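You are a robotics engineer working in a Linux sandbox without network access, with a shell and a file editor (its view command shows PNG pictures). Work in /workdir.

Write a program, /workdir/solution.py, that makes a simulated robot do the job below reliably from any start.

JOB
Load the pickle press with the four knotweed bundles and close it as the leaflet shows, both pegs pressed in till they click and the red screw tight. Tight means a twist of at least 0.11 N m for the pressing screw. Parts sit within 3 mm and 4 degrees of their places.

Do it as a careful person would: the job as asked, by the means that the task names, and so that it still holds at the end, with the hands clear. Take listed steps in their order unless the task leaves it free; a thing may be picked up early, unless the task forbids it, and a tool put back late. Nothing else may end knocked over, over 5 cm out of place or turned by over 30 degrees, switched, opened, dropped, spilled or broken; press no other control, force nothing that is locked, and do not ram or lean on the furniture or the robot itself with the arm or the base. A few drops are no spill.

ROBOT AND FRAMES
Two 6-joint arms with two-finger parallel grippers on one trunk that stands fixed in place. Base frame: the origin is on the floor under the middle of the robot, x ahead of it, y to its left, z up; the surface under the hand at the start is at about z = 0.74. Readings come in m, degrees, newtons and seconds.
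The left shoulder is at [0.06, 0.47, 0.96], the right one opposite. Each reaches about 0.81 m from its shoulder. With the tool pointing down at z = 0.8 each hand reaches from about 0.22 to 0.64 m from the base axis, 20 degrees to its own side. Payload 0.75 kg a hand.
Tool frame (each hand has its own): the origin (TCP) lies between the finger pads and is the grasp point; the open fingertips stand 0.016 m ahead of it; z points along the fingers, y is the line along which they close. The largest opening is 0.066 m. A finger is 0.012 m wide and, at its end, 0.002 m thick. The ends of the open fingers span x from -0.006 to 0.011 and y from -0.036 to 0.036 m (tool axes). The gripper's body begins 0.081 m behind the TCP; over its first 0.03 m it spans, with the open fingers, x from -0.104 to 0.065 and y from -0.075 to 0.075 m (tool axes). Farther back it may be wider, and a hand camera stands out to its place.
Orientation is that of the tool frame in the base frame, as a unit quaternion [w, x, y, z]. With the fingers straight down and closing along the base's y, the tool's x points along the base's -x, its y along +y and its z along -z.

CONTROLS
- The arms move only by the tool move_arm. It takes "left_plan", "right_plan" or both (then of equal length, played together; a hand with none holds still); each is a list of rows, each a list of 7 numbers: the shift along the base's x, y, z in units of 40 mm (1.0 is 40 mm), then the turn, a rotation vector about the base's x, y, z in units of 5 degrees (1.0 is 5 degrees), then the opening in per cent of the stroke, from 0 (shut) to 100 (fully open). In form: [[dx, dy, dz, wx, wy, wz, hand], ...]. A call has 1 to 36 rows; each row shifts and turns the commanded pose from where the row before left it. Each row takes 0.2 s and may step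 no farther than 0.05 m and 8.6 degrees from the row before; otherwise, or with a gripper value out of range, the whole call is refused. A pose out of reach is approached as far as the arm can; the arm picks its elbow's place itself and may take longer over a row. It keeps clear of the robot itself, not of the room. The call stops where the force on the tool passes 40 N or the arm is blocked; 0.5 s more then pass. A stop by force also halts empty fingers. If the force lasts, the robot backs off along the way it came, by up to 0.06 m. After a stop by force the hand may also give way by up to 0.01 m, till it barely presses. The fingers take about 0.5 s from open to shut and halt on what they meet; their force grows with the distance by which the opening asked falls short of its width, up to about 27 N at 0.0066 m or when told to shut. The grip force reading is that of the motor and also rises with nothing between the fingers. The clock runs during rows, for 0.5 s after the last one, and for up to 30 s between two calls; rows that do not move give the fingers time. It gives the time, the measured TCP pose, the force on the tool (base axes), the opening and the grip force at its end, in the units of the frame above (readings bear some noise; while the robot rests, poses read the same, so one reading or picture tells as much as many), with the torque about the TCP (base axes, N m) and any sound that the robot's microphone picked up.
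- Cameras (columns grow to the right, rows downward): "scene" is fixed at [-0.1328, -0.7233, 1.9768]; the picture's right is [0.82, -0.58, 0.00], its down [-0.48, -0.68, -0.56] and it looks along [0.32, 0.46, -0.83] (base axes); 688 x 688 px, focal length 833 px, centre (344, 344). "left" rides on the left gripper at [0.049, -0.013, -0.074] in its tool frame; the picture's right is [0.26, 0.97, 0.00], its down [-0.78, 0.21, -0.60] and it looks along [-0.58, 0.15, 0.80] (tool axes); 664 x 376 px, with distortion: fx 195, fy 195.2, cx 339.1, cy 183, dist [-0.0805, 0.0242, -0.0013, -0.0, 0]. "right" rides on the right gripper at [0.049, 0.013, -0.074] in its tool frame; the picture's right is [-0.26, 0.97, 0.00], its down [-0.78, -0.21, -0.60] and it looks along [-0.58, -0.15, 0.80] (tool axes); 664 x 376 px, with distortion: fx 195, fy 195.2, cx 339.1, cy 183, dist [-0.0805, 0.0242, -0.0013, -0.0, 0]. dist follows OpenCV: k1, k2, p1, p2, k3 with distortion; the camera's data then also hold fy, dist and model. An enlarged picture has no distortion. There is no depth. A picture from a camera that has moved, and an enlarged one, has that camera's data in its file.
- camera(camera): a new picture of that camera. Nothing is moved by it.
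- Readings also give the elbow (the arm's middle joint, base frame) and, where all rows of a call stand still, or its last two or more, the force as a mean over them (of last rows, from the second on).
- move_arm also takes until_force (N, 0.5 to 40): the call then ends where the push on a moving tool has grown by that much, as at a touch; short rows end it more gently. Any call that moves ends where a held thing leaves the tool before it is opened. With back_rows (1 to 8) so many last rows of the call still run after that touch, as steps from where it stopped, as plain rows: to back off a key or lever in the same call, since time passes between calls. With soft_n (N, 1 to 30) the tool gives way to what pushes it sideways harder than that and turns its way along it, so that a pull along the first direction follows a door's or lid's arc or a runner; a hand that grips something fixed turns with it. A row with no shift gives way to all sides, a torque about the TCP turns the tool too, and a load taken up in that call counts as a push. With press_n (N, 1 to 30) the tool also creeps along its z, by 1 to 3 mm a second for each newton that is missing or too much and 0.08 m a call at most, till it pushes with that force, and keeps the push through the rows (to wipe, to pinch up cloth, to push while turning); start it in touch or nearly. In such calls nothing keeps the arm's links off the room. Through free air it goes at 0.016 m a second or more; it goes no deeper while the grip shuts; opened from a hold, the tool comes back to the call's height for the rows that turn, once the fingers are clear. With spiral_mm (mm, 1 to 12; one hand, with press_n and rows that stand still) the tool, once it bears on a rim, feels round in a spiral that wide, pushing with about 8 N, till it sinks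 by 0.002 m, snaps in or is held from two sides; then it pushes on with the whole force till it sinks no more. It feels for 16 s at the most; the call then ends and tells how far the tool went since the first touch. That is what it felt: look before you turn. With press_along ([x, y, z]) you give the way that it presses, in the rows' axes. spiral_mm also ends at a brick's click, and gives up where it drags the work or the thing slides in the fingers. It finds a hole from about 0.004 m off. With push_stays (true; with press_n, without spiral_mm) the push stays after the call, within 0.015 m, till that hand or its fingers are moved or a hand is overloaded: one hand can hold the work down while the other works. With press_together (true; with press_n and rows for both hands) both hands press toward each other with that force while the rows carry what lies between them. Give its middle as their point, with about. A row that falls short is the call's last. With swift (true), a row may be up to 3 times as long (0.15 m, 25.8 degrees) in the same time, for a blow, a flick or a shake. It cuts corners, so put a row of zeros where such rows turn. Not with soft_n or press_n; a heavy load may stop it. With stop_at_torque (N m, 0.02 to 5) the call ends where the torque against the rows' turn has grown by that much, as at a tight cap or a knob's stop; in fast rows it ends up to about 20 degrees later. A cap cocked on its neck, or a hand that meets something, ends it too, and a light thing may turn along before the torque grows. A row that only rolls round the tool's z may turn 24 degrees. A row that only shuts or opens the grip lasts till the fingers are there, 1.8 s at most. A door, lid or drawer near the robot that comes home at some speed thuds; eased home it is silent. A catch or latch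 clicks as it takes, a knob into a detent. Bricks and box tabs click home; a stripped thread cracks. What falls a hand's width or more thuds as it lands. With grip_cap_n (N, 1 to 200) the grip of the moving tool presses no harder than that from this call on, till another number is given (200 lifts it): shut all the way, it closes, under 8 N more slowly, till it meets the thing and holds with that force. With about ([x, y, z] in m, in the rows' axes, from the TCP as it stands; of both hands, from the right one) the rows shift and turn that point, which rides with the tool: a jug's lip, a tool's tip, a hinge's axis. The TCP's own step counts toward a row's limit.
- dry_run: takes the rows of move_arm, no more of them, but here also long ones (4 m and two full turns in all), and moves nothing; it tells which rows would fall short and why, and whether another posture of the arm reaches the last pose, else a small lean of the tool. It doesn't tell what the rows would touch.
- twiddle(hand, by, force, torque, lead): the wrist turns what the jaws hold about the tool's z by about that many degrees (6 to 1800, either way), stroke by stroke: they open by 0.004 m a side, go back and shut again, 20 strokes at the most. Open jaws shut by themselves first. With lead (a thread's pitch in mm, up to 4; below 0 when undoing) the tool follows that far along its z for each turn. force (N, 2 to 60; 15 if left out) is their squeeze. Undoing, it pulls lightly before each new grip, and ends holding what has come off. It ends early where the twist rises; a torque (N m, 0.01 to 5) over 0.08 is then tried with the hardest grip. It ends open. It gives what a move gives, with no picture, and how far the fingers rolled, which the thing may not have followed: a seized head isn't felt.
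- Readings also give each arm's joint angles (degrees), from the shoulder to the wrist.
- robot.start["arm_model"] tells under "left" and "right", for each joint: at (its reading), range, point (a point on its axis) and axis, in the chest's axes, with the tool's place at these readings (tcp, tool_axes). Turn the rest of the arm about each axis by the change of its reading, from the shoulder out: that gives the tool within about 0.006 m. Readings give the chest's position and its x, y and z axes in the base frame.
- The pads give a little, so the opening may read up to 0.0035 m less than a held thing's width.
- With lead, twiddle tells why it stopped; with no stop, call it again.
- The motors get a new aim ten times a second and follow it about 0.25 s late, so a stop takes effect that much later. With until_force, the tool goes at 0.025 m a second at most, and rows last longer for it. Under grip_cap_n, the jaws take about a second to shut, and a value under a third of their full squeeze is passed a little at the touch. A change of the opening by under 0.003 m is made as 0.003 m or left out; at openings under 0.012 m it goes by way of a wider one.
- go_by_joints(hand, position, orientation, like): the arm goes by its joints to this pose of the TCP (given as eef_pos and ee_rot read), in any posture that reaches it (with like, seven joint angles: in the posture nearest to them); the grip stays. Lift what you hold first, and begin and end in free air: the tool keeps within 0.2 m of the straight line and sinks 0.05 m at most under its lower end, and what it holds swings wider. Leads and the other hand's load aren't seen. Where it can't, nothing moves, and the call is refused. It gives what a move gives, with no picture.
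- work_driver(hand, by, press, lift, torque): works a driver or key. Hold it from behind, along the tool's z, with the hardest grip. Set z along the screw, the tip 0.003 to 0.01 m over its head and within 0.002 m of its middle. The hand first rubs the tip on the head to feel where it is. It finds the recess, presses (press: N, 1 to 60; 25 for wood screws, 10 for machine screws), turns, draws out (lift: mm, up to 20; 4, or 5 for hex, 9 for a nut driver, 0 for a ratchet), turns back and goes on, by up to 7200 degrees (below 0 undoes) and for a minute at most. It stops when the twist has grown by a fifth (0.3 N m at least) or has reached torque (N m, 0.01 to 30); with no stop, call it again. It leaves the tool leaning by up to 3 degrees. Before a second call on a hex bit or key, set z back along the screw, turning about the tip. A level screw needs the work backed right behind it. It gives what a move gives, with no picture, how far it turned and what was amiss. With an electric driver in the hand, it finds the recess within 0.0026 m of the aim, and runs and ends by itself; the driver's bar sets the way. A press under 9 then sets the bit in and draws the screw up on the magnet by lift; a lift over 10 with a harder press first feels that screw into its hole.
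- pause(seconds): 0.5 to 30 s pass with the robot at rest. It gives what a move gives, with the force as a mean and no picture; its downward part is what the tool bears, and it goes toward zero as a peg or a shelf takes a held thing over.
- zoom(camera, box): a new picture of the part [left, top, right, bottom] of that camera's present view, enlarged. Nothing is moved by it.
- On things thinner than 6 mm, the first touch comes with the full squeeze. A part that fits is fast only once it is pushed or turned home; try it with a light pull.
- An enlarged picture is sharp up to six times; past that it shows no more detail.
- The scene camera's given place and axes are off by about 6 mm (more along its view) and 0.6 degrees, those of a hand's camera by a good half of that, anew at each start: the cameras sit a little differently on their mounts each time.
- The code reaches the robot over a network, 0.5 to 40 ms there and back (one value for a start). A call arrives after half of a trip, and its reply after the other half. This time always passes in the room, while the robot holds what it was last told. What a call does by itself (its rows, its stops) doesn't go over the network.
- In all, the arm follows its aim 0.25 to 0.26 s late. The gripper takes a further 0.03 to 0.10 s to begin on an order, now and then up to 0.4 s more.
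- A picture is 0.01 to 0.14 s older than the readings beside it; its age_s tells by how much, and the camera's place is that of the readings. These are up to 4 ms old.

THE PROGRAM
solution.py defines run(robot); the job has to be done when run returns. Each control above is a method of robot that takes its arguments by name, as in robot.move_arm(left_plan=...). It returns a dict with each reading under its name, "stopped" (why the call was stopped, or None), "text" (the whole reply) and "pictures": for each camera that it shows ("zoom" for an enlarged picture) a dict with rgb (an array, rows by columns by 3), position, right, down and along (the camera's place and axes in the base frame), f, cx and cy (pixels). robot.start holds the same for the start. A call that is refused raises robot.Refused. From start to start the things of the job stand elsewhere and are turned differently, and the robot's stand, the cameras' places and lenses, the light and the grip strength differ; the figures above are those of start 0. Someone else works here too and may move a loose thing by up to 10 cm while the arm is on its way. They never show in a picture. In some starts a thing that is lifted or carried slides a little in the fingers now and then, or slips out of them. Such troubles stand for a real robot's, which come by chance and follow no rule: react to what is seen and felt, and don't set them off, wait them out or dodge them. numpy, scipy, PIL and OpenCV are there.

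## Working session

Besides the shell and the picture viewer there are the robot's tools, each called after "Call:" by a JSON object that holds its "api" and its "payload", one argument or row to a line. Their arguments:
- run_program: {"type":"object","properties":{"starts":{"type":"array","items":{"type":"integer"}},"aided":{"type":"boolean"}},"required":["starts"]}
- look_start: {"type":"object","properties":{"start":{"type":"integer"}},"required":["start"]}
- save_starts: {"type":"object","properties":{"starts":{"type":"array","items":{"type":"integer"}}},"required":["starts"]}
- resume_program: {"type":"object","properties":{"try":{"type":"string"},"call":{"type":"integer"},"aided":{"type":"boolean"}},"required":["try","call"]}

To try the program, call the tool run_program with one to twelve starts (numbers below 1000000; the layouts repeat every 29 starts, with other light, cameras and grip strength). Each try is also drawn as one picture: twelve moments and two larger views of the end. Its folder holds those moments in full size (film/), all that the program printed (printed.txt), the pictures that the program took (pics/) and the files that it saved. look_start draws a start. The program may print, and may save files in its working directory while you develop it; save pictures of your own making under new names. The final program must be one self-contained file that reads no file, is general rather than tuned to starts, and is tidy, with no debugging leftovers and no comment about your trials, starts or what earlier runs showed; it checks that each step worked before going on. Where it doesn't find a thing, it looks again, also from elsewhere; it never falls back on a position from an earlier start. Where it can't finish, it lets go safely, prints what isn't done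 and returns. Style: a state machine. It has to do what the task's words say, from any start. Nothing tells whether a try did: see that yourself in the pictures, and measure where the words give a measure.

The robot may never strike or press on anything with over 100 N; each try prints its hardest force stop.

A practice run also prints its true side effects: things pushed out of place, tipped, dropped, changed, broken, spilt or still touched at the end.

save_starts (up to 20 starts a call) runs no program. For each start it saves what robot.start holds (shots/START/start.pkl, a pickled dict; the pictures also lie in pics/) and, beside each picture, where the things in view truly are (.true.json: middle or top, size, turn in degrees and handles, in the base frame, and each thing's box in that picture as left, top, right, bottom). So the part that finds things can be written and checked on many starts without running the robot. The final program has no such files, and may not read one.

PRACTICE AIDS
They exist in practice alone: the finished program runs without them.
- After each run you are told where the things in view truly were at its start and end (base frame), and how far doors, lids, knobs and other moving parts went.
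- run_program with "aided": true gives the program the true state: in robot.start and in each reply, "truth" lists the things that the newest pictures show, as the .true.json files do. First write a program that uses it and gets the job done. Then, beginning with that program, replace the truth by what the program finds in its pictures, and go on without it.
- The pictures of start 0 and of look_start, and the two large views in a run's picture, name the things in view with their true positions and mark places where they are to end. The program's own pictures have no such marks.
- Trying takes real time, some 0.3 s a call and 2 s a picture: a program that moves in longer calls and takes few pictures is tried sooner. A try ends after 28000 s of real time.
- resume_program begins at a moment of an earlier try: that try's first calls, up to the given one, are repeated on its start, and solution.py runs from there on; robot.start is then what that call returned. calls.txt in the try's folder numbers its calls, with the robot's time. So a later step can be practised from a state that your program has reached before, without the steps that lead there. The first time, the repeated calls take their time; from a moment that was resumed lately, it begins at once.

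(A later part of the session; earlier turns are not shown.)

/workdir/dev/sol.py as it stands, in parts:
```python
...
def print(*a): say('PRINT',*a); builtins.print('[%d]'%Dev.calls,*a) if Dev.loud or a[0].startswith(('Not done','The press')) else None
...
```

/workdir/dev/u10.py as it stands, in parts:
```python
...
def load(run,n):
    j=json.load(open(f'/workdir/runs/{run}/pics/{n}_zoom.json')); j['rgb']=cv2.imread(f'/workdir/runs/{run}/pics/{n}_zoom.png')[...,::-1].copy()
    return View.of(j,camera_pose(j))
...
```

Call:
{"api": "run_program", "payload": {
  "starts": [187,189,190,191,192,193,194,195,196,197]
}}

```text
start 187: the program ran to its end; ended at 1194 s after 771 calls; force stops 0; side effects: none; picture: runs/091_start187/film.png
truly, at the start (base frame, m): pickle press tub middle [0.42, -0.047, 0.773], turned 2.0 degrees; drain grid middle [0.477, 0.118, 0.759], turned 64.0 degrees; knotweed bundle middle [0.61, 0.41, 0.754], turned 88.0 degrees; knotweed bundle middle [0.383, 0.343, 0.762], turned -2.0 degrees; knotweed bundle middle [0.453, 0.308, 0.762], turned -148.0 degrees; knotweed bundle middle [0.564, 0.285, 0.754], turned -14.0 degrees; pressing plate middle [0.393, -0.189, 0.758], turned 2.0 degrees; pickle press lid middle [0.396, -0.309, 0.761], turned 2.0 degrees; locking peg middle [0.548, -0.314, 0.75], turned -61.0 degrees; locking peg middle [0.291, -0.168, 0.758], turned 116.0 degrees; pressing screw middle [0.541, -0.423, 0.753], turned -35.0 degrees; pickle press board middle [0.396, -0.293, 0.754], turned -88.0 degrees; knotweed bundle board middle [0.41, 0.278, 0.744], turned -90.0 degrees; pickle press leaflet middle [0.675, 0.01, 0.873], turned -90.0 degrees
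truly, at the end (base frame, m): pickle press tub middle [0.296, 0.046, 0.773], turned 92.0 degrees; drain grid middle [0.296, 0.046, 0.757], turned 92.0 degrees; knotweed bundle middle [0.298, 0.024, 0.762], turned 93.0 degrees; knotweed bundle middle [0.3, -0.014, 0.762], turned 93.0 degrees; knotweed bundle middle [0.294, 0.108, 0.762], turned -86.0 degrees; knotweed bundle middle [0.295, 0.069, 0.762], turned 92.0 degrees; pressing plate middle [0.297, 0.046, 0.786], turned -88.0 degrees; pickle press lid middle [0.297, 0.046, 0.813], turned -88.0 degrees; locking peg middle [0.292, 0.142, 0.811], turned -44.0 degrees; locking peg middle [0.3, -0.05, 0.811], turned -59.0 degrees; pressing screw middle [0.297, 0.046, 0.821], turned -164.0 degrees; pickle press board middle [0.396, -0.293, 0.754], turned -88.0 degrees; knotweed bundle board middle [0.41, 0.278, 0.744], turned -90.0 degrees
Trying to lay the four bundles on the grid: the bundle is not where it was
Trying to put the screw into the lid: the fingers met something on the way to the screw
The press is loaded and closed, both pegs have clicked and the screw is tight.

start 189: the program ran to its end; ended at 1260 s after 808 calls; force stops 0; side effects: none; picture: runs/091_start189/film.png
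truly, at the start (base frame, m): pickle press tub middle [0.385, -0.036, 0.773], turned 117.0 degrees; drain grid middle [0.41, 0.166, 0.761], turned 0.0 degrees; knotweed bundle middle [0.329, 0.288, 0.762], turned 2.0 degrees; knotweed bundle middle [0.383, 0.293, 0.762], turned -2.0 degrees; knotweed bundle middle [0.437, 0.289, 0.762], turned 1.0 degrees; knotweed bundle middle [0.512, 0.275, 0.762], turned 78.0 degrees; pressing plate middle [0.41, -0.239, 0.758], turned 0.0 degrees; pickle press lid middle [0.41, -0.359, 0.761], turned 0.0 degrees; locking peg middle [0.554, -0.258, 0.75], turned -2.0 degrees; locking peg middle [0.564, -0.33, 0.75], turned -71.0 degrees; pressing screw middle [0.337, -0.574, 0.753], turned -7.0 degrees; knotweed bundle board middle [0.41, 0.228, 0.744], turned -90.0 degrees; pickle press board middle [0.41, -0.343, 0.754], turned -90.0 degrees; pickle press leaflet middle [0.676, -0.02, 0.873], turned -91.0 degrees
truly, at the end (base frame, m): pickle press tub middle [0.304, -0.031, 0.773], turned 92.0 degrees; drain grid middle [0.304, -0.031, 0.757], turned 92.0 degrees; knotweed bundle middle [0.302, 0.028, 0.762], turned -89.0 degrees; knotweed bundle middle [0.306, -0.09, 0.762], turned 91.0 degrees; knotweed bundle middle [0.303, -0.009, 0.762], turned 92.0 degrees; knotweed bundle middle [0.304, -0.055, 0.762], turned 92.0 degrees; pressing plate middle [0.304, -0.031, 0.786], turned 92.0 degrees; pickle press lid middle [0.304, -0.032, 0.813], turned 91.0 degrees; locking peg middle [0.307, -0.127, 0.811], turned 76.0 degrees; locking peg middle [0.301, 0.064, 0.811], turned -72.0 degrees; pressing screw middle [0.304, -0.032, 0.821], turned -148.0 degrees; knotweed bundle board middle [0.41, 0.228, 0.744], turned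 -90.0 degrees; pickle press board middle [0.41, -0.343, 0.754], turned -90.0 degrees
Trying to stand the tub within easy reach: the tub is not where it was
The press is loaded and closed, both pegs have clicked and the screw is tight.

start 190: the program ran to its end; ended at 1326 s after 923 calls; force stops 0; side effects: none; picture: runs/091_start190/film.png
truly, at the start (base frame, m): pickle press tub middle [0.472, 0.083, 0.773], turned 1.0 degrees; drain grid middle [0.501, 0.263, 0.761], turned 8.0 degrees; knotweed bundle middle [0.37, 0.386, 0.762], turned 4.0 degrees; knotweed bundle middle [0.424, 0.393, 0.762], turned 0.0 degrees; knotweed bundle middle [0.478, 0.381, 0.762], turned -2.0 degrees; knotweed bundle middle [0.687, 0.448, 0.754], turned -168.0 degrees; pressing plate middle [0.46, -0.139, 0.758], turned 0.0 degrees; pickle press lid middle [0.46, -0.259, 0.761], turned 0.0 degrees; locking peg middle [0.317, -0.027, 0.75], turned -136.0 degrees; locking peg middle [0.597, -0.424, 0.75], turned 174.0 degrees; pressing screw middle [0.359, -0.396, 0.761], turned 144.0 degrees; pickle press board middle [0.46, -0.243, 0.754], turned -90.0 degrees; knotweed bundle board middle [0.453, 0.329, 0.744], turned -88.0 degrees; pickle press leaflet middle [0.73, 0.017, 0.873], turned -85.0 degrees
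truly, at the end (base frame, m): pickle press tub middle [0.405, 0.102, 0.773], turned -16.0 degrees; drain grid middle [0.405, 0.102, 0.757], turned -16.0 degrees; knotweed bundle middle [0.464, 0.085, 0.762], turned 164.0 degrees; knotweed bundle middle [0.349, 0.119, 0.762], turned -15.0 degrees; knotweed bundle middle [0.426, 0.096, 0.762], turned 164.0 degrees; knotweed bundle middle [0.382, 0.108, 0.762], turned -16.0 degrees; pressing plate middle [0.405, 0.1, 0.786], turned -16.0 degrees; pickle press lid middle [0.405, 0.102, 0.813], turned -16.0 degrees; locking peg middle [0.498, 0.075, 0.811], turned 117.0 degrees; locking peg middle [0.313, 0.128, 0.811], turned -67.0 degrees; pressing screw middle [0.405, 0.102, 0.821], turned 165.0 degrees; pickle press board middle [0.46, -0.243, 0.754], turned -90.0 degrees
Trying to put the plate on the bundles: the right arm was held back: something is in its way
Trying to put the screw into the lid: the fingers met something on the way to the screw
The press is loaded and closed, both pegs have clicked and the screw is tight.

start 191: the program ran to its end; ended at 1683 s after 1080 calls; force stops 0; side effects: none; picture: runs/091_start191/film.png
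truly, at the start (base frame, m): pickle press tub middle [0.509, 0.115, 0.773], turned 34.0 degrees; drain grid middle [0.51, 0.316, 0.761], turned 0.0 degrees; knotweed bundle middle [0.429, 0.438, 0.762], turned 2.0 degrees; knotweed bundle middle [0.483, 0.443, 0.762], turned -2.0 degrees; knotweed bundle middle [0.537, 0.439, 0.762], turned 1.0 degrees; knotweed bundle middle [0.648, 0.352, 0.754], turned -162.0 degrees; pressing plate middle [0.468, -0.081, 0.758], turned 3.0 degrees; pickle press lid middle [0.474, -0.201, 0.761], turned 3.0 degrees; locking peg middle [0.356, -0.282, 0.751], turned 133.0 degrees; locking peg middle [0.456, -0.275, 0.758], turned 82.0 degrees; pressing screw middle [0.584, -0.412, 0.753], turned 14.0 degrees; pickle press board middle [0.473, -0.185, 0.754], turned -87.0 degrees; knotweed bundle board middle [0.51, 0.378, 0.744], turned -90.0 degrees
truly, at the end (base frame, m): pickle press tub middle [0.379, 0.113, 0.773], turned 87.0 degrees; drain grid middle [0.381, 0.111, 0.757], turned 87.0 degrees; knotweed bundle middle [0.386, 0.17, 0.762], turned -94.0 degrees; knotweed bundle middle [0.378, 0.05, 0.762], turned 86.0 degrees; knotweed bundle middle [0.549, 0.104, 0.754], turned -65.0 degrees; knotweed bundle middle [0.379, 0.089, 0.762], turned -93.0 degrees; pressing plate middle [0.468, -0.081, 0.758], turned 3.0 degrees; pickle press lid middle [0.474, -0.201, 0.761], turned 3.0 degrees; locking peg middle [0.356, -0.282, 0.751], turned 133.0 degrees; locking peg middle [0.456, -0.275, 0.758], turned 82.0 degrees; pressing screw middle [0.584, -0.412, 0.753], turned 14.0 degrees
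Trying to lay the four bundles on the grid: the bundle slipped out of the fingers
Trying to lay the four bundles on the grid: not found: bundle
Trying to lay the four bundles on the grid: the bundle met something on the way down
Trying to lay the four bundles on the grid: the bundle caught on the tub
Trying to lay the four bundles on the grid: the bundle caught on the tub
Trying to lay the four bundles on the grid: the bundle caught on the tub
Trying to lay the four bundles on the grid: the bundle caught on the tub
Trying to lay the four bundles on the grid: the bundle caught on the tub
Trying to lay the four bundles on the grid: the bundle caught on the tub
Trying to lay the four bundles on the grid: the bundle caught on the tub
Trying to lay the four bundles on the grid: the bundle caught on the tub
Trying to lay the four bundles on the grid: the bundle caught on the tub
Trying to lay the four bundles on the grid: the bundle caught on the tub
Trying to lay the four bundles on the grid: the bundle caught on the tub
Trying to lay the four bundles on the grid: the bundle caught on the tub
Trying to lay the four bundles on the grid: the bundle caught on the tub
Not done: lay the four bundles on the grid; put the plate on the bundles; put the lid on; press both pegs in till they click; put the screw into the lid; tighten the screw

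start 192: the program ran to its end; ended at 1330 s after 930 calls; force stops 0; side effects: none; picture: runs/091_start192/film.png
truly, at the start (base frame, m): pickle press tub middle [0.389, -0.025, 0.773], turned 13.0 degrees; drain grid middle [0.41, 0.216, 0.761], turned 0.0 degrees; knotweed bundle middle [0.355, 0.464, 0.754], turned -124.0 degrees; knotweed bundle middle [0.383, 0.343, 0.762], turned -2.0 degrees; knotweed bundle middle [0.437, 0.339, 0.762], turned 1.0 degrees; knotweed bundle middle [0.491, 0.341, 0.762], turned -3.0 degrees; pressing plate middle [0.383, -0.195, 0.758], turned -1.0 degrees; pickle press lid middle [0.38, -0.315, 0.761], turned -1.0 degrees; locking peg middle [0.498, -0.152, 0.758], turned -11.0 degrees; locking peg middle [0.639, -0.459, 0.75], turned 124.0 degrees; pressing screw middle [0.336, -0.464, 0.755], turned 22.0 degrees; knotweed bundle board middle [0.41, 0.278, 0.744], turned -90.0 degrees; pickle press leaflet middle [0.675, 0.047, 0.873], turned -92.0 degrees; pickle press board middle [0.381, -0.299, 0.754], turned -91.0 degrees
truly, at the end (base frame, m): pickle press tub middle [0.352, 0.048, 0.773], turned -4.0 degrees; drain grid middle [0.352, 0.048, 0.757], turned -4.0 degrees; knotweed bundle middle [0.411, 0.043, 0.762], turned -3.0 degrees; knotweed bundle middle [0.291, 0.052, 0.762], turned -3.0 degrees; knotweed bundle middle [0.375, 0.046, 0.762], turned 177.0 degrees; knotweed bundle middle [0.33, 0.05, 0.762], turned -5.0 degrees; pressing plate middle [0.352, 0.048, 0.786], turned 177.0 degrees; pickle press lid middle [0.353, 0.047, 0.813], turned 175.0 degrees; locking peg middle [0.448, 0.04, 0.811], turned 31.0 degrees; locking peg middle [0.257, 0.055, 0.811], turned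 -49.0 degrees; pressing screw middle [0.353, 0.047, 0.821], turned -167.0 degrees; pickle press board middle [0.381, -0.299, 0.754], turned -91.0 degrees; knotweed bundle board middle [0.41, 0.278, 0.744], turned -90.0 degrees
Trying to press both pegs in till they click: the peg slipped out of the fingers
Trying to press both pegs in till they click: the peg is not where it was
The press is loaded and closed, both pegs have clicked and the screw is tight.

start 193: the program ran to its end; ended at 1713 s after 1115 calls; force stops 0; side effects: none; picture: runs/091_start193/film.png
truly, at the start (base frame, m): pickle press tub middle [0.482, -0.003, 0.773], turned 176.0 degrees; drain grid middle [0.548, 0.185, 0.761], turned -98.0 degrees; knotweed bundle middle [0.429, 0.225, 0.762], turned 169.0 degrees; knotweed bundle middle [0.473, 0.342, 0.762], turned 0.0 degrees; knotweed bundle middle [0.527, 0.34, 0.762], turned 3.0 degrees; knotweed bundle middle [0.397, 0.099, 0.754], turned 102.0 degrees; pressing plate middle [0.496, -0.169, 0.758], turned 0.0 degrees; pickle press lid middle [0.496, -0.289, 0.761], turned 0.0 degrees; locking peg middle [0.58, -0.392, 0.758], turned -124.0 degrees; locking peg middle [0.496, -0.41, 0.758], turned 118.0 degrees; pressing screw middle [0.426, -0.435, 0.761], turned 174.0 degrees; knotweed bundle board middle [0.502, 0.278, 0.744], turned -88.0 degrees; pickle press board middle [0.496, -0.273, 0.754], turned -90.0 degrees
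truly, at the end (base frame, m): pickle press tub middle [0.389, 0.035, 0.773], turned -88.0 degrees; drain grid middle [0.391, 0.033, 0.757], turned -88.0 degrees; knotweed bundle middle [0.388, 0.057, 0.762], turned -88.0 degrees; knotweed bundle middle [0.387, 0.094, 0.762], turned -88.0 degrees; knotweed bundle middle [0.389, 0.011, 0.762], turned 93.0 degrees; knotweed bundle middle [0.391, -0.026, 0.762], turned -87.0 degrees; pressing plate middle [0.39, 0.033, 0.786], turned -88.0 degrees; pickle press lid middle [0.389, 0.034, 0.813], turned 91.0 degrees; locking peg middle [0.392, -0.061, 0.811], turned -77.0 degrees; locking peg middle [0.386, 0.13, 0.811], turned -158.0 degrees; pressing screw middle [0.389, 0.034, 0.821], turned 106.0 degrees
Trying to stand the tub within easy reach: the tub slipped out of the fingers
Trying to lay the four bundles on the grid: the bundle does not come to its place
Trying to lay the four bundles on the grid: the bundle does not sit in its place
Trying to lay the four bundles on the grid: the fingers met something on the way to the bundle
Trying to put the screw into the lid: the fingers met something on the way to the screw
Trying to put the screw into the lid: the fingers met something on the way to the screw
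The press is loaded and closed, both pegs have clicked and the screw is tight.

start 194: the program ran to its end; ended at 1210 s after 828 calls; force stops 0; side effects: none; picture: runs/091_start194/film.png
truly, at the start (base frame, m): pickle press tub middle [0.428, 0.071, 0.773], turned -170.0 degrees; drain grid middle [0.374, 0.247, 0.76], turned 100.0 degrees; knotweed bundle middle [0.518, 0.357, 0.762], turned 82.0 degrees; knotweed bundle middle [0.383, 0.443, 0.762], turned -2.0 degrees; knotweed bundle middle [0.437, 0.439, 0.762], turned 1.0 degrees; knotweed bundle middle [0.329, 0.562, 0.754], turned 86.0 degrees; pressing plate middle [0.413, -0.079, 0.758], turned -2.0 degrees; pickle press lid middle [0.408, -0.199, 0.761], turned -2.0 degrees; locking peg middle [0.4, -0.288, 0.758], turned -112.0 degrees; locking peg middle [0.289, -0.271, 0.752], turned -179.0 degrees; pressing screw middle [0.31, -0.428, 0.753], turned 44.0 degrees; pickle press board middle [0.409, -0.183, 0.754], turned -92.0 degrees; knotweed bundle board middle [0.41, 0.378, 0.744], turned -90.0 degrees; pickle press leaflet middle [0.675, 0.11, 0.873], turned -90.0 degrees
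truly, at the end (base frame, m): pickle press tub middle [0.354, 0.067, 0.773], turned -180.0 degrees; drain grid middle [0.353, 0.066, 0.757], turned 180.0 degrees; knotweed bundle middle [0.33, 0.067, 0.762], turned 0.0 degrees; knotweed bundle middle [0.293, 0.068, 0.762], turned 0.0 degrees; knotweed bundle middle [0.377, 0.068, 0.762], turned -179.0 degrees; knotweed bundle middle [0.416, 0.066, 0.762], turned -180.0 degrees; pressing plate middle [0.354, 0.067, 0.786], turned 0.0 degrees; pickle press lid middle [0.355, 0.068, 0.813], turned 180.0 degrees; locking peg middle [0.45, 0.067, 0.811], turned -118.0 degrees; locking peg middle [0.258, 0.067, 0.811], turned -69.0 degrees; pressing screw middle [0.355, 0.068, 0.821], turned -162.0 degrees; pickle press board middle [0.409, -0.183, 0.754], turned -92.0 degrees; knotweed bundle board middle [0.41, 0.378, 0.744], turned -90.0 degrees
The press is loaded and closed, both pegs have clicked and the screw is tight.

start 195: the program ran to its end; ended at 1201 s after 782 calls; force stops 0; side effects: none; picture: runs/091_start195/film.png
truly, at the start (base frame, m): pickle press tub middle [0.485, 0.041, 0.773], turned 144.0 degrees; drain grid middle [0.438, 0.232, 0.761], turned -16.0 degrees; knotweed bundle middle [0.359, 0.468, 0.76], turned 21.0 degrees; knotweed bundle middle [0.429, 0.394, 0.762], turned 1.0 degrees; knotweed bundle middle [0.484, 0.393, 0.762], turned 4.0 degrees; knotweed bundle middle [0.579, 0.432, 0.759], turned 40.0 degrees; pressing plate middle [0.46, -0.139, 0.758], turned 0.0 degrees; pickle press lid middle [0.46, -0.259, 0.761], turned 0.0 degrees; locking peg middle [0.575, -0.346, 0.758], turned 142.0 degrees; locking peg middle [0.612, -0.226, 0.75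], turned 90.0 degrees; pressing screw middle [0.433, -0.468, 0.753], turned 175.0 degrees; pickle press board middle [0.46, -0.243, 0.754], turned -90.0 degrees; knotweed bundle board middle [0.46, 0.331, 0.744], turned -87.0 degrees; pickle press leaflet middle [0.728, 0.048, 0.873], turned -90.0 degrees
truly, at the end (base frame, m): pickle press tub middle [0.353, 0.041, 0.773], turned 93.0 degrees; drain grid middle [0.352, 0.042, 0.757], turned 92.0 degrees; knotweed bundle middle [0.351, 0.104, 0.762], turned -88.0 degrees; knotweed bundle middle [0.356, -0.019, 0.762], turned 93.0 degrees; knotweed bundle middle [0.352, 0.064, 0.762], turned 92.0 degrees; knotweed bundle middle [0.353, 0.018, 0.762], turned 93.0 degrees; pressing plate middle [0.354, 0.042, 0.786], turned -88.0 degrees; pickle press lid middle [0.353, 0.041, 0.813], turned 92.0 degrees; locking peg middle [0.349, 0.137, 0.811], turned -113.0 degrees; locking peg middle [0.357, -0.055, 0.811], turned -69.0 degrees; pressing screw middle [0.353, 0.041, 0.821], turned 121.0 degrees; pickle press board middle [0.46, -0.243, 0.754], turned -90.0 degrees
Trying to lay the four bundles on the grid: the bundle does not sit in its place
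The press is loaded and closed, both pegs have clicked and the screw is tight.

start 196: the program ran to its end; ended at 1196 s after 807 calls; force stops 0; side effects: none; picture: runs/091_start196/film.png
truly, at the start (base frame, m): pickle press tub middle [0.464, 0.025, 0.773], turned 16.0 degrees; drain grid middle [0.46, 0.266, 0.761], turned 0.0 degrees; knotweed bundle middle [0.59, 0.305, 0.754], turned -9.0 degrees; knotweed bundle middle [0.433, 0.393, 0.762], turned -2.0 degrees; knotweed bundle middle [0.491, 0.373, 0.762], turned 164.0 degrees; knotweed bundle middle [0.505, 0.508, 0.754], turned 35.0 degrees; pressing plate middle [0.442, -0.137, 0.758], turned 0.0 degrees; pickle press lid middle [0.443, -0.257, 0.761], turned 0.0 degrees; locking peg middle [0.606, -0.458, 0.75], turned 121.0 degrees; locking peg middle [0.298, -0.433, 0.75], turned -75.0 degrees; pressing screw middle [0.66, -0.346, 0.753], turned -123.0 degrees; pickle press board middle [0.443, -0.241, 0.754], turned -90.0 degrees; knotweed bundle board middle [0.46, 0.328, 0.744], turned -90.0 degrees
truly, at the end (base frame, m): pickle press tub middle [0.407, 0.071, 0.773], turned -1.0 degrees; drain grid middle [0.405, 0.072, 0.757], turned -1.0 degrees; knotweed bundle middle [0.383, 0.072, 0.762], turned -2.0 degrees; knotweed bundle middle [0.466, 0.069, 0.762], turned 179.0 degrees; knotweed bundle middle [0.428, 0.071, 0.762], turned -1.0 degrees; knotweed bundle middle [0.347, 0.073, 0.762], turned 180.0 degrees; pressing plate middle [0.406, 0.071, 0.786], turned -2.0 degrees; pickle press lid middle [0.408, 0.07, 0.813], turned -1.0 degrees; locking peg middle [0.311, 0.074, 0.811], turned -85.0 degrees; locking peg middle [0.503, 0.069, 0.811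], turned -105.0 degrees; pressing screw middle [0.408, 0.07, 0.821], turned -179.0 degrees; pickle press board middle [0.443, -0.241, 0.754], turned -90.0 degrees
Trying to stand the tub within easy reach: the tub is not where it was
Trying to lay the four bundles on the grid: the bundle does not sit in its place
The press is loaded and closed, both pegs have clicked and the screw is tight.

start 197: the program ran to its end; ended at 1290 s after 878 calls; force stops 0; side effects: none; picture: runs/091_start197/film.png
truly, at the start (base frame, m): pickle press tub middle [0.434, 0.076, 0.773], turned 32.0 degrees; drain grid middle [0.46, 0.266, 0.761], turned 0.0 degrees; knotweed bundle middle [0.375, 0.437, 0.762], turned -175.0 degrees; knotweed bundle middle [0.433, 0.393, 0.762], turned -2.0 degrees; knotweed bundle middle [0.487, 0.389, 0.762], turned 1.0 degrees; knotweed bundle middle [0.609, 0.334, 0.758], turned -127.0 degrees; pressing plate middle [0.437, -0.112, 0.758], turned 4.0 degrees; pickle press lid middle [0.445, -0.232, 0.761], turned 4.0 degrees; locking peg middle [0.612, -0.179, 0.75], turned 48.0 degrees; locking peg middle [0.616, -0.37, 0.75], turned 114.0 degrees; pressing screw middle [0.405, -0.358, 0.761], turned 10.0 degrees; pickle press board middle [0.444, -0.216, 0.754], turned -86.0 degrees; knotweed bundle board middle [0.46, 0.328, 0.744], turned -90.0 degrees
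truly, at the end (base frame, m): pickle press tub middle [0.413, 0.077, 0.773], turned -23.0 degrees; drain grid middle [0.412, 0.077, 0.757], turned -23.0 degrees; knotweed bundle middle [0.433, 0.072, 0.762], turned 157.0 degrees; knotweed bundle middle [0.469, 0.056, 0.762], turned 155.0 degrees; knotweed bundle middle [0.357, 0.102, 0.762], turned -23.0 degrees; knotweed bundle middle [0.392, 0.088, 0.762], turned 157.0 degrees; pressing plate middle [0.413, 0.078, 0.786], turned -23.0 degrees; pickle press lid middle [0.414, 0.077, 0.813], turned -23.0 degrees; locking peg middle [0.501, 0.04, 0.811], turned -96.0 degrees; locking peg middle [0.324, 0.114, 0.811], turned -73.0 degrees; pressing screw middle [0.414, 0.077, 0.821], turned 125.0 degrees; pickle press board middle [0.444, -0.216, 0.754], turned -86.0 degrees
Trying to lay the four bundles on the grid: the bundle does not come to its place
Trying to press both pegs in till they click: the peg is not where it was
The press is loaded and closed, both pegs have clicked and the screw is tight.
```

```bash
cd /workdir; cat dev/ends.py; head -2 dev/e083.txt; cmp solution.py dev/final_v9.py && echo same
cat > dev/e091.txt <<'E'
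187: tub [0.296, 0.046, 0.773] 92; grid [0.296, 0.046, 0.757] 92; b [0.298, 0.024, 0.762] 93; b [0.3, -0.014, 0.762] 93; b [0.294, 0.108, 0.762] -86; b [0.295, 0.069, 0.762] 92; plate [0.297, 0.046, 0.786] -88; lid [0.297, 0.046, 0.813] -88
189: tub [0.304, -0.031, 0.773] 92; grid [0.304, -0.031, 0.757] 92; b [0.302, 0.028, 0.762] -89; b [0.306, -0.09, 0.762] 91; b [0.303, -0.009, 0.762] 92; b [0.304, -0.055, 0.762] 92; plate [0.304, -0.031, 0.786] 92; lid [0.304, -0.032, 0.813] 91
190: tub [0.405, 0.102, 0.773] -16; grid [0.405, 0.102, 0.757] -16; b [0.464, 0.085, 0.762] 164; b [0.349, 0.119, 0.762] -15; b [0.426, 0.096, 0.762] 164; b [0.382, 0.108, 0.762] -16; plate [0.405, 0.1, 0.786] -16; lid [0.405, 0.102, 0.813] -16
192: tub [0.352, 0.048, 0.773] -4; grid [0.352, 0.048, 0.757] -4; b [0.411, 0.043, 0.762] -3; b [0.291, 0.052, 0.762] -3; b [0.375, 0.046, 0.762] 177; b [0.33, 0.05, 0.762] -5; plate [0.352, 0.048, 0.786] 177; lid [0.353, 0.047, 0.813] 175
193: tub [0.389, 0.035, 0.773] -88; grid [0.391, 0.033, 0.757] -88; b [0.388, 0.057, 0.762] -88; b [0.387, 0.094, 0.762] -88; b [0.389, 0.011, 0.762] 93; b [0.391, -0.026, 0.762] -87; plate [0.39, 0.033, 0.786] -88; lid [0.389, 0.034, 0.813] 91
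194: tub [0.354, 0.067, 0.773] -180; grid [0.353, 0.066, 0.757] 180; b [0.33, 0.067, 0.762] 0; b [0.293, 0.068, 0.762] 0; b [0.377, 0.068, 0.762] -179; b [0.416, 0.066, 0.762] -180; plate [0.354, 0.067, 0.786] 0; lid [0.355, 0.068, 0.813] 180
195: tub [0.353, 0.041, 0.773] 93; grid [0.352, 0.042, 0.757] 92; b [0.351, 0.104, 0.762] -88; b [0.356, -0.019, 0.762] 93; b [0.352, 0.064, 0.762] 92; b [0.353, 0.018, 0.762] 93; plate [0.354, 0.042, 0.786] -88; lid [0.353, 0.041, 0.813] 92
196: tub [0.407, 0.071, 0.773] -1; grid [0.405, 0.072, 0.757] -1; b [0.383, 0.072, 0.762] -2; b [0.466, 0.069, 0.762] 179; b [0.428, 0.071, 0.762] -1; b [0.347, 0.073, 0.762] 180; plate [0.406, 0.071, 0.786] -2; lid [0.408, 0.07, 0.813] -1
197: tub [0.413, 0.077, 0.773] -23; grid [0.412, 0.077, 0.757] -23; b [0.433, 0.072, 0.762] 157; b [0.469, 0.056, 0.762] 155; b [0.357, 0.102, 0.762] -23; b [0.392, 0.088, 0.762] 157; plate [0.413, 0.078, 0.786] -23; lid [0.414, 0.077, 0.813] -23
E
python3 dev/ends.py dev/e091.txt
```

```text
import re,sys,numpy as np
txt=open(sys.argv[1]).read()
for line in txt.strip().split('\n'):
    s,rest=line.split(':',1)
    T=[(n.strip(),np.array(eval(p)),float(y)) for n,p,y in re.findall(r'([a-z ]+) \[?(\[[^\]]+\]) (\S+?)(?:;|$)',rest)]
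    tub=[t for t in T if t[0]=='tub'][0]; lid=[t for t in T if t[0]=='lid'][0]
    pegs=[t[1] for t in T if t[0]=='peg']
    c,a=tub[1],np.radians(tub[2]); R=np.array([[np.cos(a),np.sin(a)],[-np.sin(a),np.cos(a)]])
    out=[];worst=0;wa=0
    for n,p,y in T:
        l=R@(p-c)[:2]*1000; dy=(y-tub[2]+90)%180-90
        if n=='b':
            x=min((-60,-23,23,60),key=lambda x:abs(x-l[0])); e=l-[x,0]
            out.append('B%+d(%.1f %.1f %+d)'%(x,*e,dy)); worst=max(worst,np.hypot(*e)); wa=max(wa,abs(dy))
        elif n in('grid','plate','lid'):
            out.append('%s(%.1f %.1f %+d)'%(n,*l,dy)); worst=max(worst,np.hypot(*l)); wa=max(wa,abs(dy))
    print(s,'worst %.1f mm %d deg'%(worst,wa),' '.join(out))
151: tub [0.403, 0.081, 0.773] 180; grid [0.405, 0.08, 0.757] 0; b [0.464, 0.081, 0.762] -179; b [0.38, 0.082, 0.762] 0; b [0.426, 0.081, 0.762] 0; b [0.342, 0.081, 0.762] 180; plate [0.403, 0.079, 0.786] 0; lid [0.404, 0.081, 0.813] -1
152: tub [0.396, 0.075, 0.773] -1; grid [0.396, 0.075, 0.757] -2; b [0.335, 0.077, 0.762] -1; b [0.456, 0.073, 0.762] -1; b [0.372, 0.076, 0.762] -1; b [0.419, 0.075, 0.762] 179; plate [0.398, 0.076, 0.786] -2; lid [0.396, 0.074, 0.813] -2
same
187 worst 2.0 mm 2 deg grid(0.0 0.0 +0) B-23(0.9 -1.2 +1) B-60(-0.1 -1.9 +1) B+60(2.0 -0.2 +2) B+23(0.0 0.2 +0) plate(-0.0 -1.0 +0) lid(-0.0 -1.0 +0)
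189 worst 1.3 mm 1 deg grid(0.0 0.0 +0) B+60(-1.0 -0.1 -1) B-60(1.0 0.1 -1) B+23(-1.0 0.2 +0) B-23(-1.0 0.8 +0) plate(0.0 0.0 +0) lid(-1.0 0.0 -1)
190 worst 2.0 mm 1 deg grid(0.0 0.0 +0) B+60(1.4 -0.1 +0) B-60(1.5 0.9 +1) B+23(-1.2 0.0 +0) B-23(-0.8 -0.6 +0) plate(0.6 -1.9 +0) lid(0.0 0.0 +0)
192 worst 1.4 mm 1 deg grid(0.0 0.0 +0) B+60(-0.8 -0.9 +1) B-60(-1.1 -0.3 +1) B+23(0.1 -0.4 +1) B-23(0.9 0.5 -1) plate(0.0 0.0 +1) lid(1.1 -0.9 -1)
193 worst 2.8 mm 1 deg grid(2.1 1.9 +0) B-23(1.0 -0.2 +0) B-60(1.0 0.1 +0) B+23(1.0 -0.8 +1) B+60(1.0 -0.1 +1) plate(2.0 0.9 +0) lid(1.0 -0.0 -1)
194 worst 2.2 mm 1 deg grid(1.0 1.0 +0) B+23(1.0 -0.0 +0) B+60(1.0 -1.0 +0) B-23(-0.0 -1.0 +1) B-60(-2.0 1.0 +0) plate(0.0 0.0 +0) lid(-1.0 -1.0 +0)
195 worst 3.3 mm 1 deg grid(1.1 0.9 -1) B+60(3.0 -1.3 -1) B-60(-0.1 0.1 +0) B+23(0.0 -0.2 -1) B-23(0.0 1.2 +0) plate(0.9 -1.1 -1) lid(0.0 0.0 -1)
196 worst 2.2 mm 1 deg grid(-2.0 1.0 +0) B-23(-1.0 0.6 -1) B+60(-1.0 -1.0 +0) B+23(-2.0 0.4 +0) B-60(-0.0 1.0 +1) plate(-1.0 -0.0 -1) lid(1.0 -1.0 +0)
197 worst 4.2 mm 2 deg grid(-0.9 -0.4 +0) B+23(-2.6 3.2 +0) B+60(-0.2 2.6 -2) B-60(-1.3 1.1 +0) B-23(-0.6 1.9 +0) plate(-0.4 0.9 +0) lid(0.9 0.4 +0)
```

View /workdir/runs/091_start191/film.png

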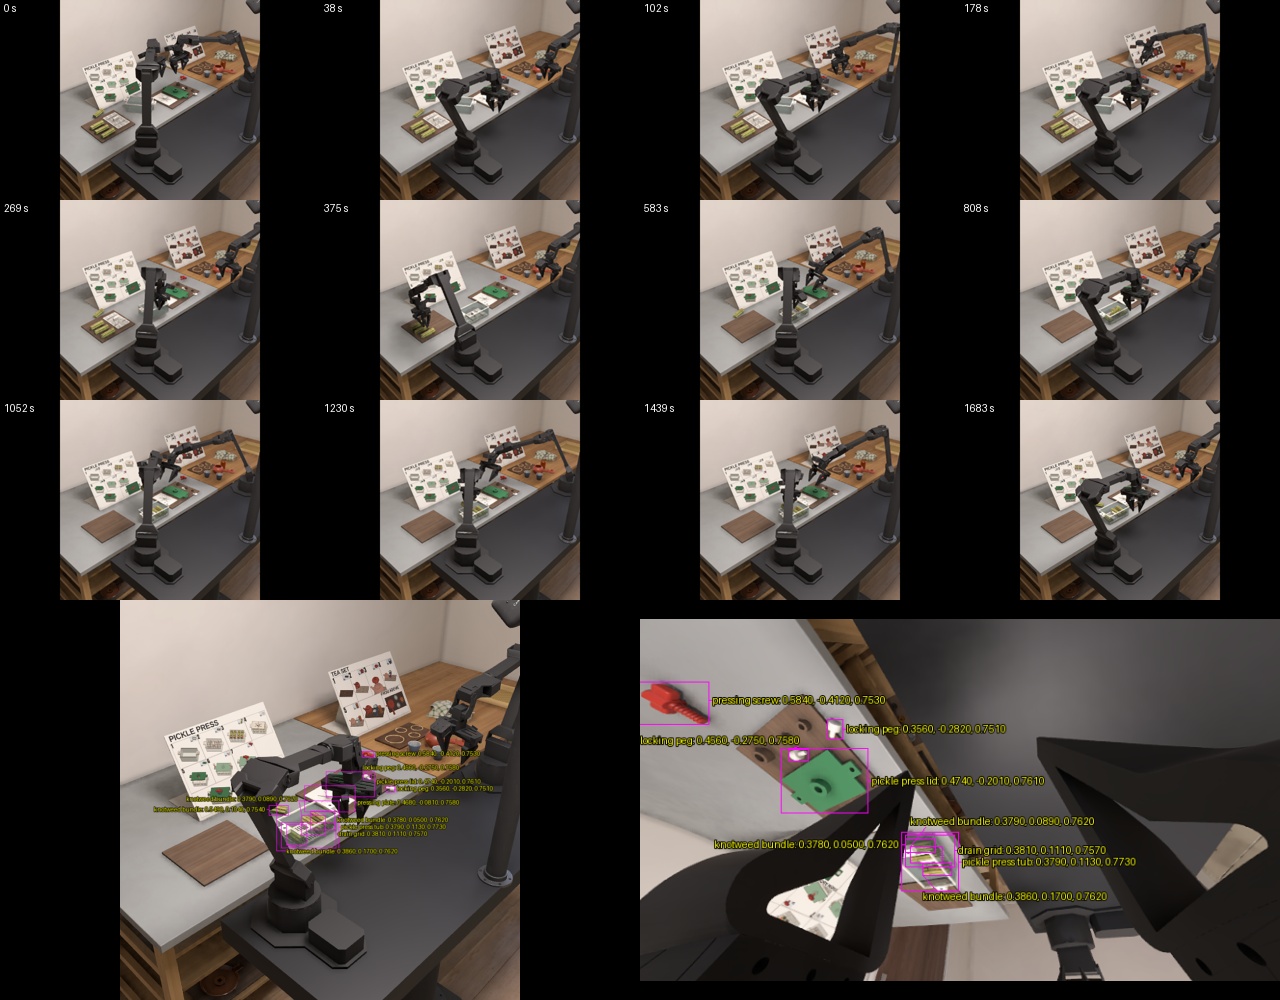

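```bash
cd /workdir; ls runs/091_start191 runs/091_start197; ls runs/091_start197/pics | grep -c true; cat runs/091_start191/printed.txt; cat runs/091_start197/printed.txt runs/091_start195/printed.txt; head -3 runs/091_start191/calls.txt; cat runs/091_start191/pics/500_zoom.json; ls runs/091_start191/film
```

```text
runs/091_start191:
calls.txt
film
film.png
pics
printed.txt
solution.py

runs/091_start197:
calls.txt
film
film.png
pics
printed.txt
solution.py
0
Trying to lay the four bundles on the grid: the bundle slipped out of the fingers
Trying to lay the four bundles on the grid: not found: bundle
Trying to lay the four bundles on the grid: the bundle met something on the way down
Trying to lay the four bundles on the grid: the bundle caught on the tub
Trying to lay the four bundles on the grid: the bundle caught on the tub
Trying to lay the four bundles on the grid: the bundle caught on the tub
Trying to lay the four bundles on the grid: the bundle caught on the tub
Trying to lay the four bundles on the grid: the bundle caught on the tub
Trying to lay the four bundles on the grid: the bundle caught on the tub
Trying to lay the four bundles on the grid: the bundle caught on the tub
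Trying to lay the four bundles on the grid: the bundle caught on the tub
Trying to lay the four bundles on the grid: the bundle caught on the tub
Trying to lay the four bundles on the grid: the bundle caught on the tub
Trying to lay the four bundles on the grid: the bundle caught on the tub
Trying to lay the four bundles on the grid: the bundle caught on the tub
Trying to lay the four bundles on the grid: the bundle caught on the tub
Not done: lay the four bundles on the grid; put the plate on the bundles; put the lid on; press both pegs in till they click; put the screw into the lid; tighten the screw
Trying to lay the four bundles on the grid: the bundle does not come to its place
Trying to press both pegs in till they click: the peg is not where it was
The press is loaded and closed, both pegs have clicked and the screw is tight.
Trying to lay the four bundles on the grid: the bundle does not sit in its place
The press is loaded and closed, both pegs have clicked and the screw is tight.
1 0.8 s go_by_joints
2 1.5 s go_by_joints
3 2.5 s move_arm
00_0s.png
01_38s.png
02_102s.png
03_178s.png
04_269s.png
05_375s.png
06_583s.png
07_808s.png
08_1052s.png
09_1230s.png
10_1439s.png
11_1683s.pngcat: runs/091_start191/pics/500_zoom.json: No such file or directory
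```

```bash
cd /workdir; sed -n 1,220p src/d_arm.py
```

```text
# ---------------------------------------------------------------- arms

class Setback(Exception):
    """A step did not go as planned."""


class Slide(Setback):
    """A held thing has moved in the fingers, so that its way has to be planned anew."""


class Arm:
    """One arm. Postures are (waist, upper arm's rise, elbow bend, forearm roll, wrist pitch, wrist roll) in degrees.

    All poses here are in terms of the arm's readings. Its joints are soft and stick, so each is aimed past its
    goal by what it sags and by the band of its friction, on the side towards which it moves.
    """

    UPPER_ARM, FOREARM, HAND = 0.3059, 0.300, 0.1997
    OPEN = 0.066
    LOWEST = np.array([-170, 14, 22, -165, 14, -170])
    HIGHEST = np.array([170, 170, 158, 165, 120, 170])
    BANDS = np.array([0.15, 0.65, 0.35, 0.15, 0.2, 0.2])
    LEAST_TRAVEL = np.array([0.35, 0.5, 0.5, 0.5, 0.5, 0.5])
    STIFFNESS = np.radians([103, 270, 225, 43, 115, 10])  # N m for each degree that a joint trails its aim
    WEIGHTS = np.array([6.5, 2.5, 2.5])  # N, as if borne at the elbow, the wrist and the TCP

    def __init__(self, robot, side):
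        self.robot, self.side = robot, side
        self.shoulder = np.add(robot.start["chest position"], robot.start["arm_model"][side]["point"][1])
        self.trim, self.heard, self.partner = np.zeros(6), "", None
        self.note(robot.start)
        self.opening, self.trouble = self.width, None
        self.resync()

    def postures(self, poses):
        """Postures for tool poses; not a number where a pose is out of reach."""
        across, along = poses[..., :3, 0], poses[..., :3, 2]
        wrist = poses[..., :3, 3] - self.HAND * along - self.shoulder
        reach, upper, fore = norm(wrist), self.UPPER_ARM, self.FOREARM
        with np.errstate(invalid="ignore"):
            rise = np.arcsin(wrist[..., 2] / reach)
            up = rise + np.arccos((reach ** 2 + upper ** 2 - fore ** 2) / (2 * reach * upper))
            down = rise - np.arccos((reach ** 2 + fore ** 2 - upper ** 2) / (2 * reach * fore))
        waist = np.arctan2(wrist[..., 1], wrist[..., 0])
        ahead, left, above = self._forearm_axes(waist, down)
        roll = np.arctan2((along * left).sum(-1), -(along * above).sum(-1))
        pitch = np.arccos(np.clip((along * ahead).sum(-1), -1, 1))
        hinge = np.cos(roll)[..., None] * left + np.sin(roll)[..., None] * above
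        twist = np.arctan2((across * hinge).sum(-1), -(across * np.cross(along, hinge)).sum(-1))
        return np.degrees(np.stack([waist, up, up - down, roll, pitch, twist], -1))

    @staticmethod
    def _forearm_axes(waist, rise):
        ahead = np.stack([np.cos(rise) * np.cos(waist), np.cos(rise) * np.sin(waist), np.sin(rise)], -1)
        left = np.stack([-np.sin(waist), np.cos(waist), 0 * waist], -1)
        return ahead, left, np.cross(ahead, left)

    def joints(self, postures):
        """Places of the elbow and the wrist."""
        waist, up, bend = np.moveaxis(np.radians(postures)[..., :3], -1, 0)
        elbow = self.shoulder + self.UPPER_ARM * self._forearm_axes(waist, up)[0]
        return elbow, elbow + self.FOREARM * self._forearm_axes(waist, up - bend)[0]

    def poses(self, postures):
        waist, up, bend, roll, pitch, twist = np.moveaxis(np.radians(postures), -1, 0)
        ahead, left, above = self._forearm_axes(waist, up - bend)
        roll, pitch, twist = roll[..., None], pitch[..., None], twist[..., None]
        hinge = np.cos(roll) * left + np.sin(roll) * above
        along = np.cos(pitch) * ahead + np.sin(pitch) * np.cross(hinge, ahead)
        across = np.sin(twist) * hinge - np.cos(twist) * np.cross(along, hinge)
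        out = np.zeros(np.shape(waist) + (4, 4))
        out[..., :3, :] = np.stack([across, np.cross(along, across), along,
                                    self.joints(postures)[1] + self.HAND * along], -1)
        out[..., 3, 3] = 1
        return out

    def slack(self, postures):
        """Degrees left to the nearest joint limit; negative where a posture is not to be had."""
        return np.nan_to_num(np.minimum(postures - self.LOWEST, self.HIGHEST - postures).min(-1), nan=-99)

    def note(self, reply):
        w, x, y, z = reply[self.side + "_ee_rot"]
        self.tool = pose(Rotation.from_quat([x, y, z, w]).as_matrix(), reply[self.side + "_eef_pos"])
        self.posture = self.postures(self.tool)
        self.width = reply[self.side + "_width"]
        self.heard += str(reply.get("heard") or "")
        self.reply = reply

    def _aim_for(self, posture):
        nearby = posture + 0.1 * np.eye(7, 6)
        energy = self.WEIGHTS @ np.array([*self.joints(nearby), self.poses(nearby)[:, :3, 3]])[..., 2]
        sag = (energy[:6] - energy[6]) / np.radians(0.1) / self.STIFFNESS
        return posture + sag + self.trim + self.sides * self.BANDS

    def resync(self):
        """Ask for the pose in which the arm stands, since the robot may have another one in mind."""
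        self.commanded, self.aim, self.goal, self.sides = self.tool, self.posture, self.posture, np.zeros(6)
        aim = self._aim_for(self.goal)
        asked = self.poses(aim)
        with suppress(self.robot.Refused):
            self.note(self.robot.go_by_joints(
                hand=self.side, position=asked[:3, 3].tolist(), like=self.reply[self.side + "_joint angles"],
                orientation=np.roll(Rotation.from_matrix(asked[:3, :3]).as_quat(), 1).tolist()))
            self.commanded, self.aim = asked, aim

    def _row(self, target):
        """The row from the commanded pose to target, in the steps to which the robot rounds."""
        step = twist_to(self.commanded, target)
        metres, degrees = np.round(step[:3], 4), np.round(np.degrees(step[3:]), 1)
        self.commanded = nudged(self.commanded, np.r_[metres, np.radians(degrees)])
        return [*(metres / 0.04).tolist(), *(degrees / 5).tolist(),
                float(np.clip(100 * self.opening / self.OPEN, 0, 100))]

    def _play(self, rows, **guards):
        for first in range(0, len(rows), 36):
            try:
                self.note(self.robot.move_arm(**{self.side + "_plan": rows[first:first + 36]}, **guards))
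            except self.robot.Refused as refusal:
                self.resync()
                raise Setback(f"a move of the {self.side} arm was refused: {refusal}") from refusal
            self.trouble = self.reply["stopped"] or ("out of reach" if "out of reach" in self.reply["text"] else None)
            if self.trouble and f"{self.partner.side} hand" in self.trouble:
                self.partner.note(self.reply)
                self.partner.resync()
            if self.trouble or "press_n" in guards:
                self.resync()
            if self.trouble:
                return False
        return True

    def follow(self, path, pace=0.03, **guards):
        """Go through postures, at most pace metres a row. Tells whether it got through unstopped."""
        aims = [self.aim]
        for posture in path:
            self.sides = np.where(abs(posture - self.goal) > 0.03, np.sign(posture - self.goal), self.sides)
            self.goal = np.array(posture)
            aim = self._aim_for(self.goal)
            between = self.poses(np.linspace(aims[-1], aim, 9))
            distance, angle = 8 * np.max([gap(a, b) for a, b in zip(between, between[1:])], axis=0)
            count = int(max(distance / pace, angle / 6, abs(aim - aims[-1]).max() / 8)) + 1
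            aims += list(np.linspace(aims[-1], aim, count + 1)[1:])
        self.aim = aims[-1]
        return self._play([self._row(target) for target in self.poses(np.array(aims[1:]))], **guards)

    def straight(self, start, target, step=0.015):
        """Postures along a straight line, slowing down towards its end."""
        distance, angle = gap(start, target)
        count = int(max(distance / step, angle / 4)) + 1
        shares = np.r_[np.arange(1, count), count - np.array([0.5, 0.2, 0.05, 0, 0])] / count
        path = self.postures(np.array([blend(start, target, share) for share in shares]))
        if self.slack(path).min() < -5:
            raise Setback(f"the {self.side} arm cannot follow the way")
        return list(path)

    def line(self, target, **guards):
        return self.follow(self.straight(self.poses(self.goal), target), **guards)

    def stroke(self, start, target, **guards):
        """Go to start and from there straight to target, with every joint freed from where it stuck."""
        way = self.postures(start) - self.postures(target)
        wind_up = np.where(way < -0.05, -1, 1) * np.maximum(self.LEAST_TRAVEL - abs(way), 0)
        lead_in = self.straight(self.poses(self.goal), start)[:-5] + [self.postures(start) + wind_up] * 2
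        return self.follow(lead_in + self.straight(start, target), **guards)

    def settle(self, start, target, within=0.7 * MM, tries=5):
        """Repeat a stroke through free air, trimming its aim till the readings agree with the target."""
        for attempt in range(tries):
            if not self.stroke(start, target):
                return False
            if norm(self.lag()) > 9 * MM:
                self.trouble = "something is in its way"
                self.resync()
                return False
            if norm(self.lag() * [1, 1, 0.5]) < within and gap(self.tool, target)[1] < 1:
                break
            self.trim = np.clip(self.trim + (self.goal - self.posture) * (0.6 if attempt else 0.8), -1.2, 1.2)
        return True

    def push(self, at, forces):
        """Bear on what the tool touches at a pose with some forces (N) in turn."""
        posture = self.postures(at)
        levers = (self.poses(posture + 0.1 * np.eye(6))[:, :3, 3] - at[:3, 3]) / np.radians(0.1)
        return self.follow(np.repeat(posture + forces @ levers.T / self.STIFFNESS, 2, 0))

    def feel(self, way, force, radius):
        """Press along a way, feeling round in a spiral (radius in mm) for a place to sink in."""
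        self._play([self._row(self.commanded)] * 2, press_n=force, spiral_mm=radius, press_along=way.tolist())

    def twist(self, axis, degrees, advance, torque):
        """Turn about and advance (m) along an axis, given as a pose, in one go. Tells whether the torque was met."""
        start = inverse(axis) @ self.commanded
        shares = np.linspace(0, 1, int(np.ceil(degrees / 5)) + 1)[1:]
        self._play([self._row(axis @ moved(spin(UP, share * degrees), share * advance * UP) @ start)
                    for share in shares], stop_at_torque=torque)
        self.resync()
        if self.trouble and "torque" not in self.trouble:
            raise Setback(f"the {self.side} arm was held back: {self.trouble}")
        return bool(self.trouble)

    def snug(self, axis, advance, torque):
        """Turn on in small steps, resting after each. Tells whether the arm came to rest against the torque."""
        start = inverse(axis) @ self.commanded
        for degrees in np.arange(3, 29, 1.5):
            step = self._row(axis @ moved(spin(UP, degrees), advance * UP) @ start)
            if not self._play([step, self._row(self.commanded), self._row(self.commanded)]):
                raise Setback(f"the {self.side} arm was held back: {self.trouble}")
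            if -axis[:3, 2] @ self.reply[self.side + "_moment"] > torque:
                return True
        return False

    def lag(self):
        """How far the tool is held back from the pose last asked for."""
        return self.poses(self.goal)[:3, 3] - self.tool[:3, 3]

    def grip(self, opening):
        self.opening = min(opening, self.OPEN)
        self._play([self._row(self.commanded)] * 2)
        return self.width
```

```bash
cd /workdir; cat > dev/u33.py <<'E'
import json,glob,os,sys,numpy as np
d0=sys.argv[1]; lo,hi=int(sys.argv[2]),int(sys.argv[3])
fs=sorted(glob.glob(d0+'/pics/*.png'),key=lambda f:int(os.path.basename(f).split('_')[0]))
for f in fs:
    n=int(os.path.basename(f).split('_')[0])
    if lo<=n<=hi:
        d=json.load(open(f[:-4]+'.json'))
        print(os.path.basename(f),np.round(d['position'],3),np.round(d['along'],2),d.get('f'),{k:v for k,v in d.items() if k in('clock','time','camera')})
E
ls runs/091_start191/pics | sort -n | sed -n '1,6p;$p'; ls runs/091_start191/pics | wc -l; cat $(ls runs/091_start191/pics/*.json | tail -1); awk '$2>1000 && $2<1130 {printf "%s:%s:%s ", $1,$2,substr($4,1,2)}' runs/091_start191/calls.txt
```

```text
000_left.json
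000_left.png
000_right.json
000_right.png
000_scene.json
000_scene.png
1128_zoom.png
1118
{"position": [0.4247, -0.124, 0.9727], "right": [-0.9704, 0.0325, 0.2394], "down": [0.2415, 0.1022, 0.965], "along": [0.0069, 0.9942, -0.1071], "f": 1130.3, "cx": 260.5, "cy": 533.2, "age_s": 0.109}642:1002.0:mo 643:1002.0:zo 644:1004.1:mo 645:1005.6:mo 646:1007.1:mo 647:1007.2:zo 648:1008.5:mo 649:1010.3:mo 650:1010.3:zo 651:1014.9:mo 652:1015.0:zo 653:1023.5:mo 654:1025.1:mo 655:1025.1:zo 656:1027.2:mo 657:1029.1:mo 658:1031.1:mo 659:1031.1:zo 660:1031.5:zo 661:1031.8:zo 662:1032.0:zo 663:1032.1:zo 664:1034.2:mo 665:1034.3:zo 666:1034.6:zo 667:1035.0:zo 668:1035.2:zo 669:1037.1:mo 670:1038.8:mo 671:1040.4:mo 672:1042.1:mo 673:1044.1:mo 674:1045.8:mo 675:1047.6:mo 676:1047.6:zo 677:1049.6:mo 678:1049.7:zo 679:1052.4:mo 680:1052.5:zo 681:1054.5:mo 682:1056.5:mo 683:1058.4:mo 684:1058.4:zo 685:1058.8:zo 686:1059.2:zo 687:1059.3:zo 688:1059.5:zo 689:1061.4:mo 690:1063.1:mo 691:1064.7:mo 692:1066.4:mo 693:1068.4:mo 694:1070.2:mo 695:1071.9:mo 696:1076.7:mo 697:1076.7:zo 698:1081.7:mo 699:1081.7:zo 700:1084.4:mo 701:1084.5:zo 702:1086.5:mo 703:1088.5:mo 704:1090.4:mo 705:1090.4:zo 706:1090.8:zo 707:1091.2:zo 708:1091.3:zo 709:1091.5:zo 710:1093.4:mo 711:1095.2:mo 712:1096.7:mo 713:1098.5:mo 714:1100.4:mo 715:1102.2:mo 716:1104.0:mo 717:1108.7:mo 718:1116.5:mo 719:1116.5:zo 720:1119.0:mo 721:1119.0:zo 722:1120.9:mo 723:1122.5:mo 724:1124.0:mo 725:1125.6:mo 726:1127.1:mo 727:1128.7:mo 
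```

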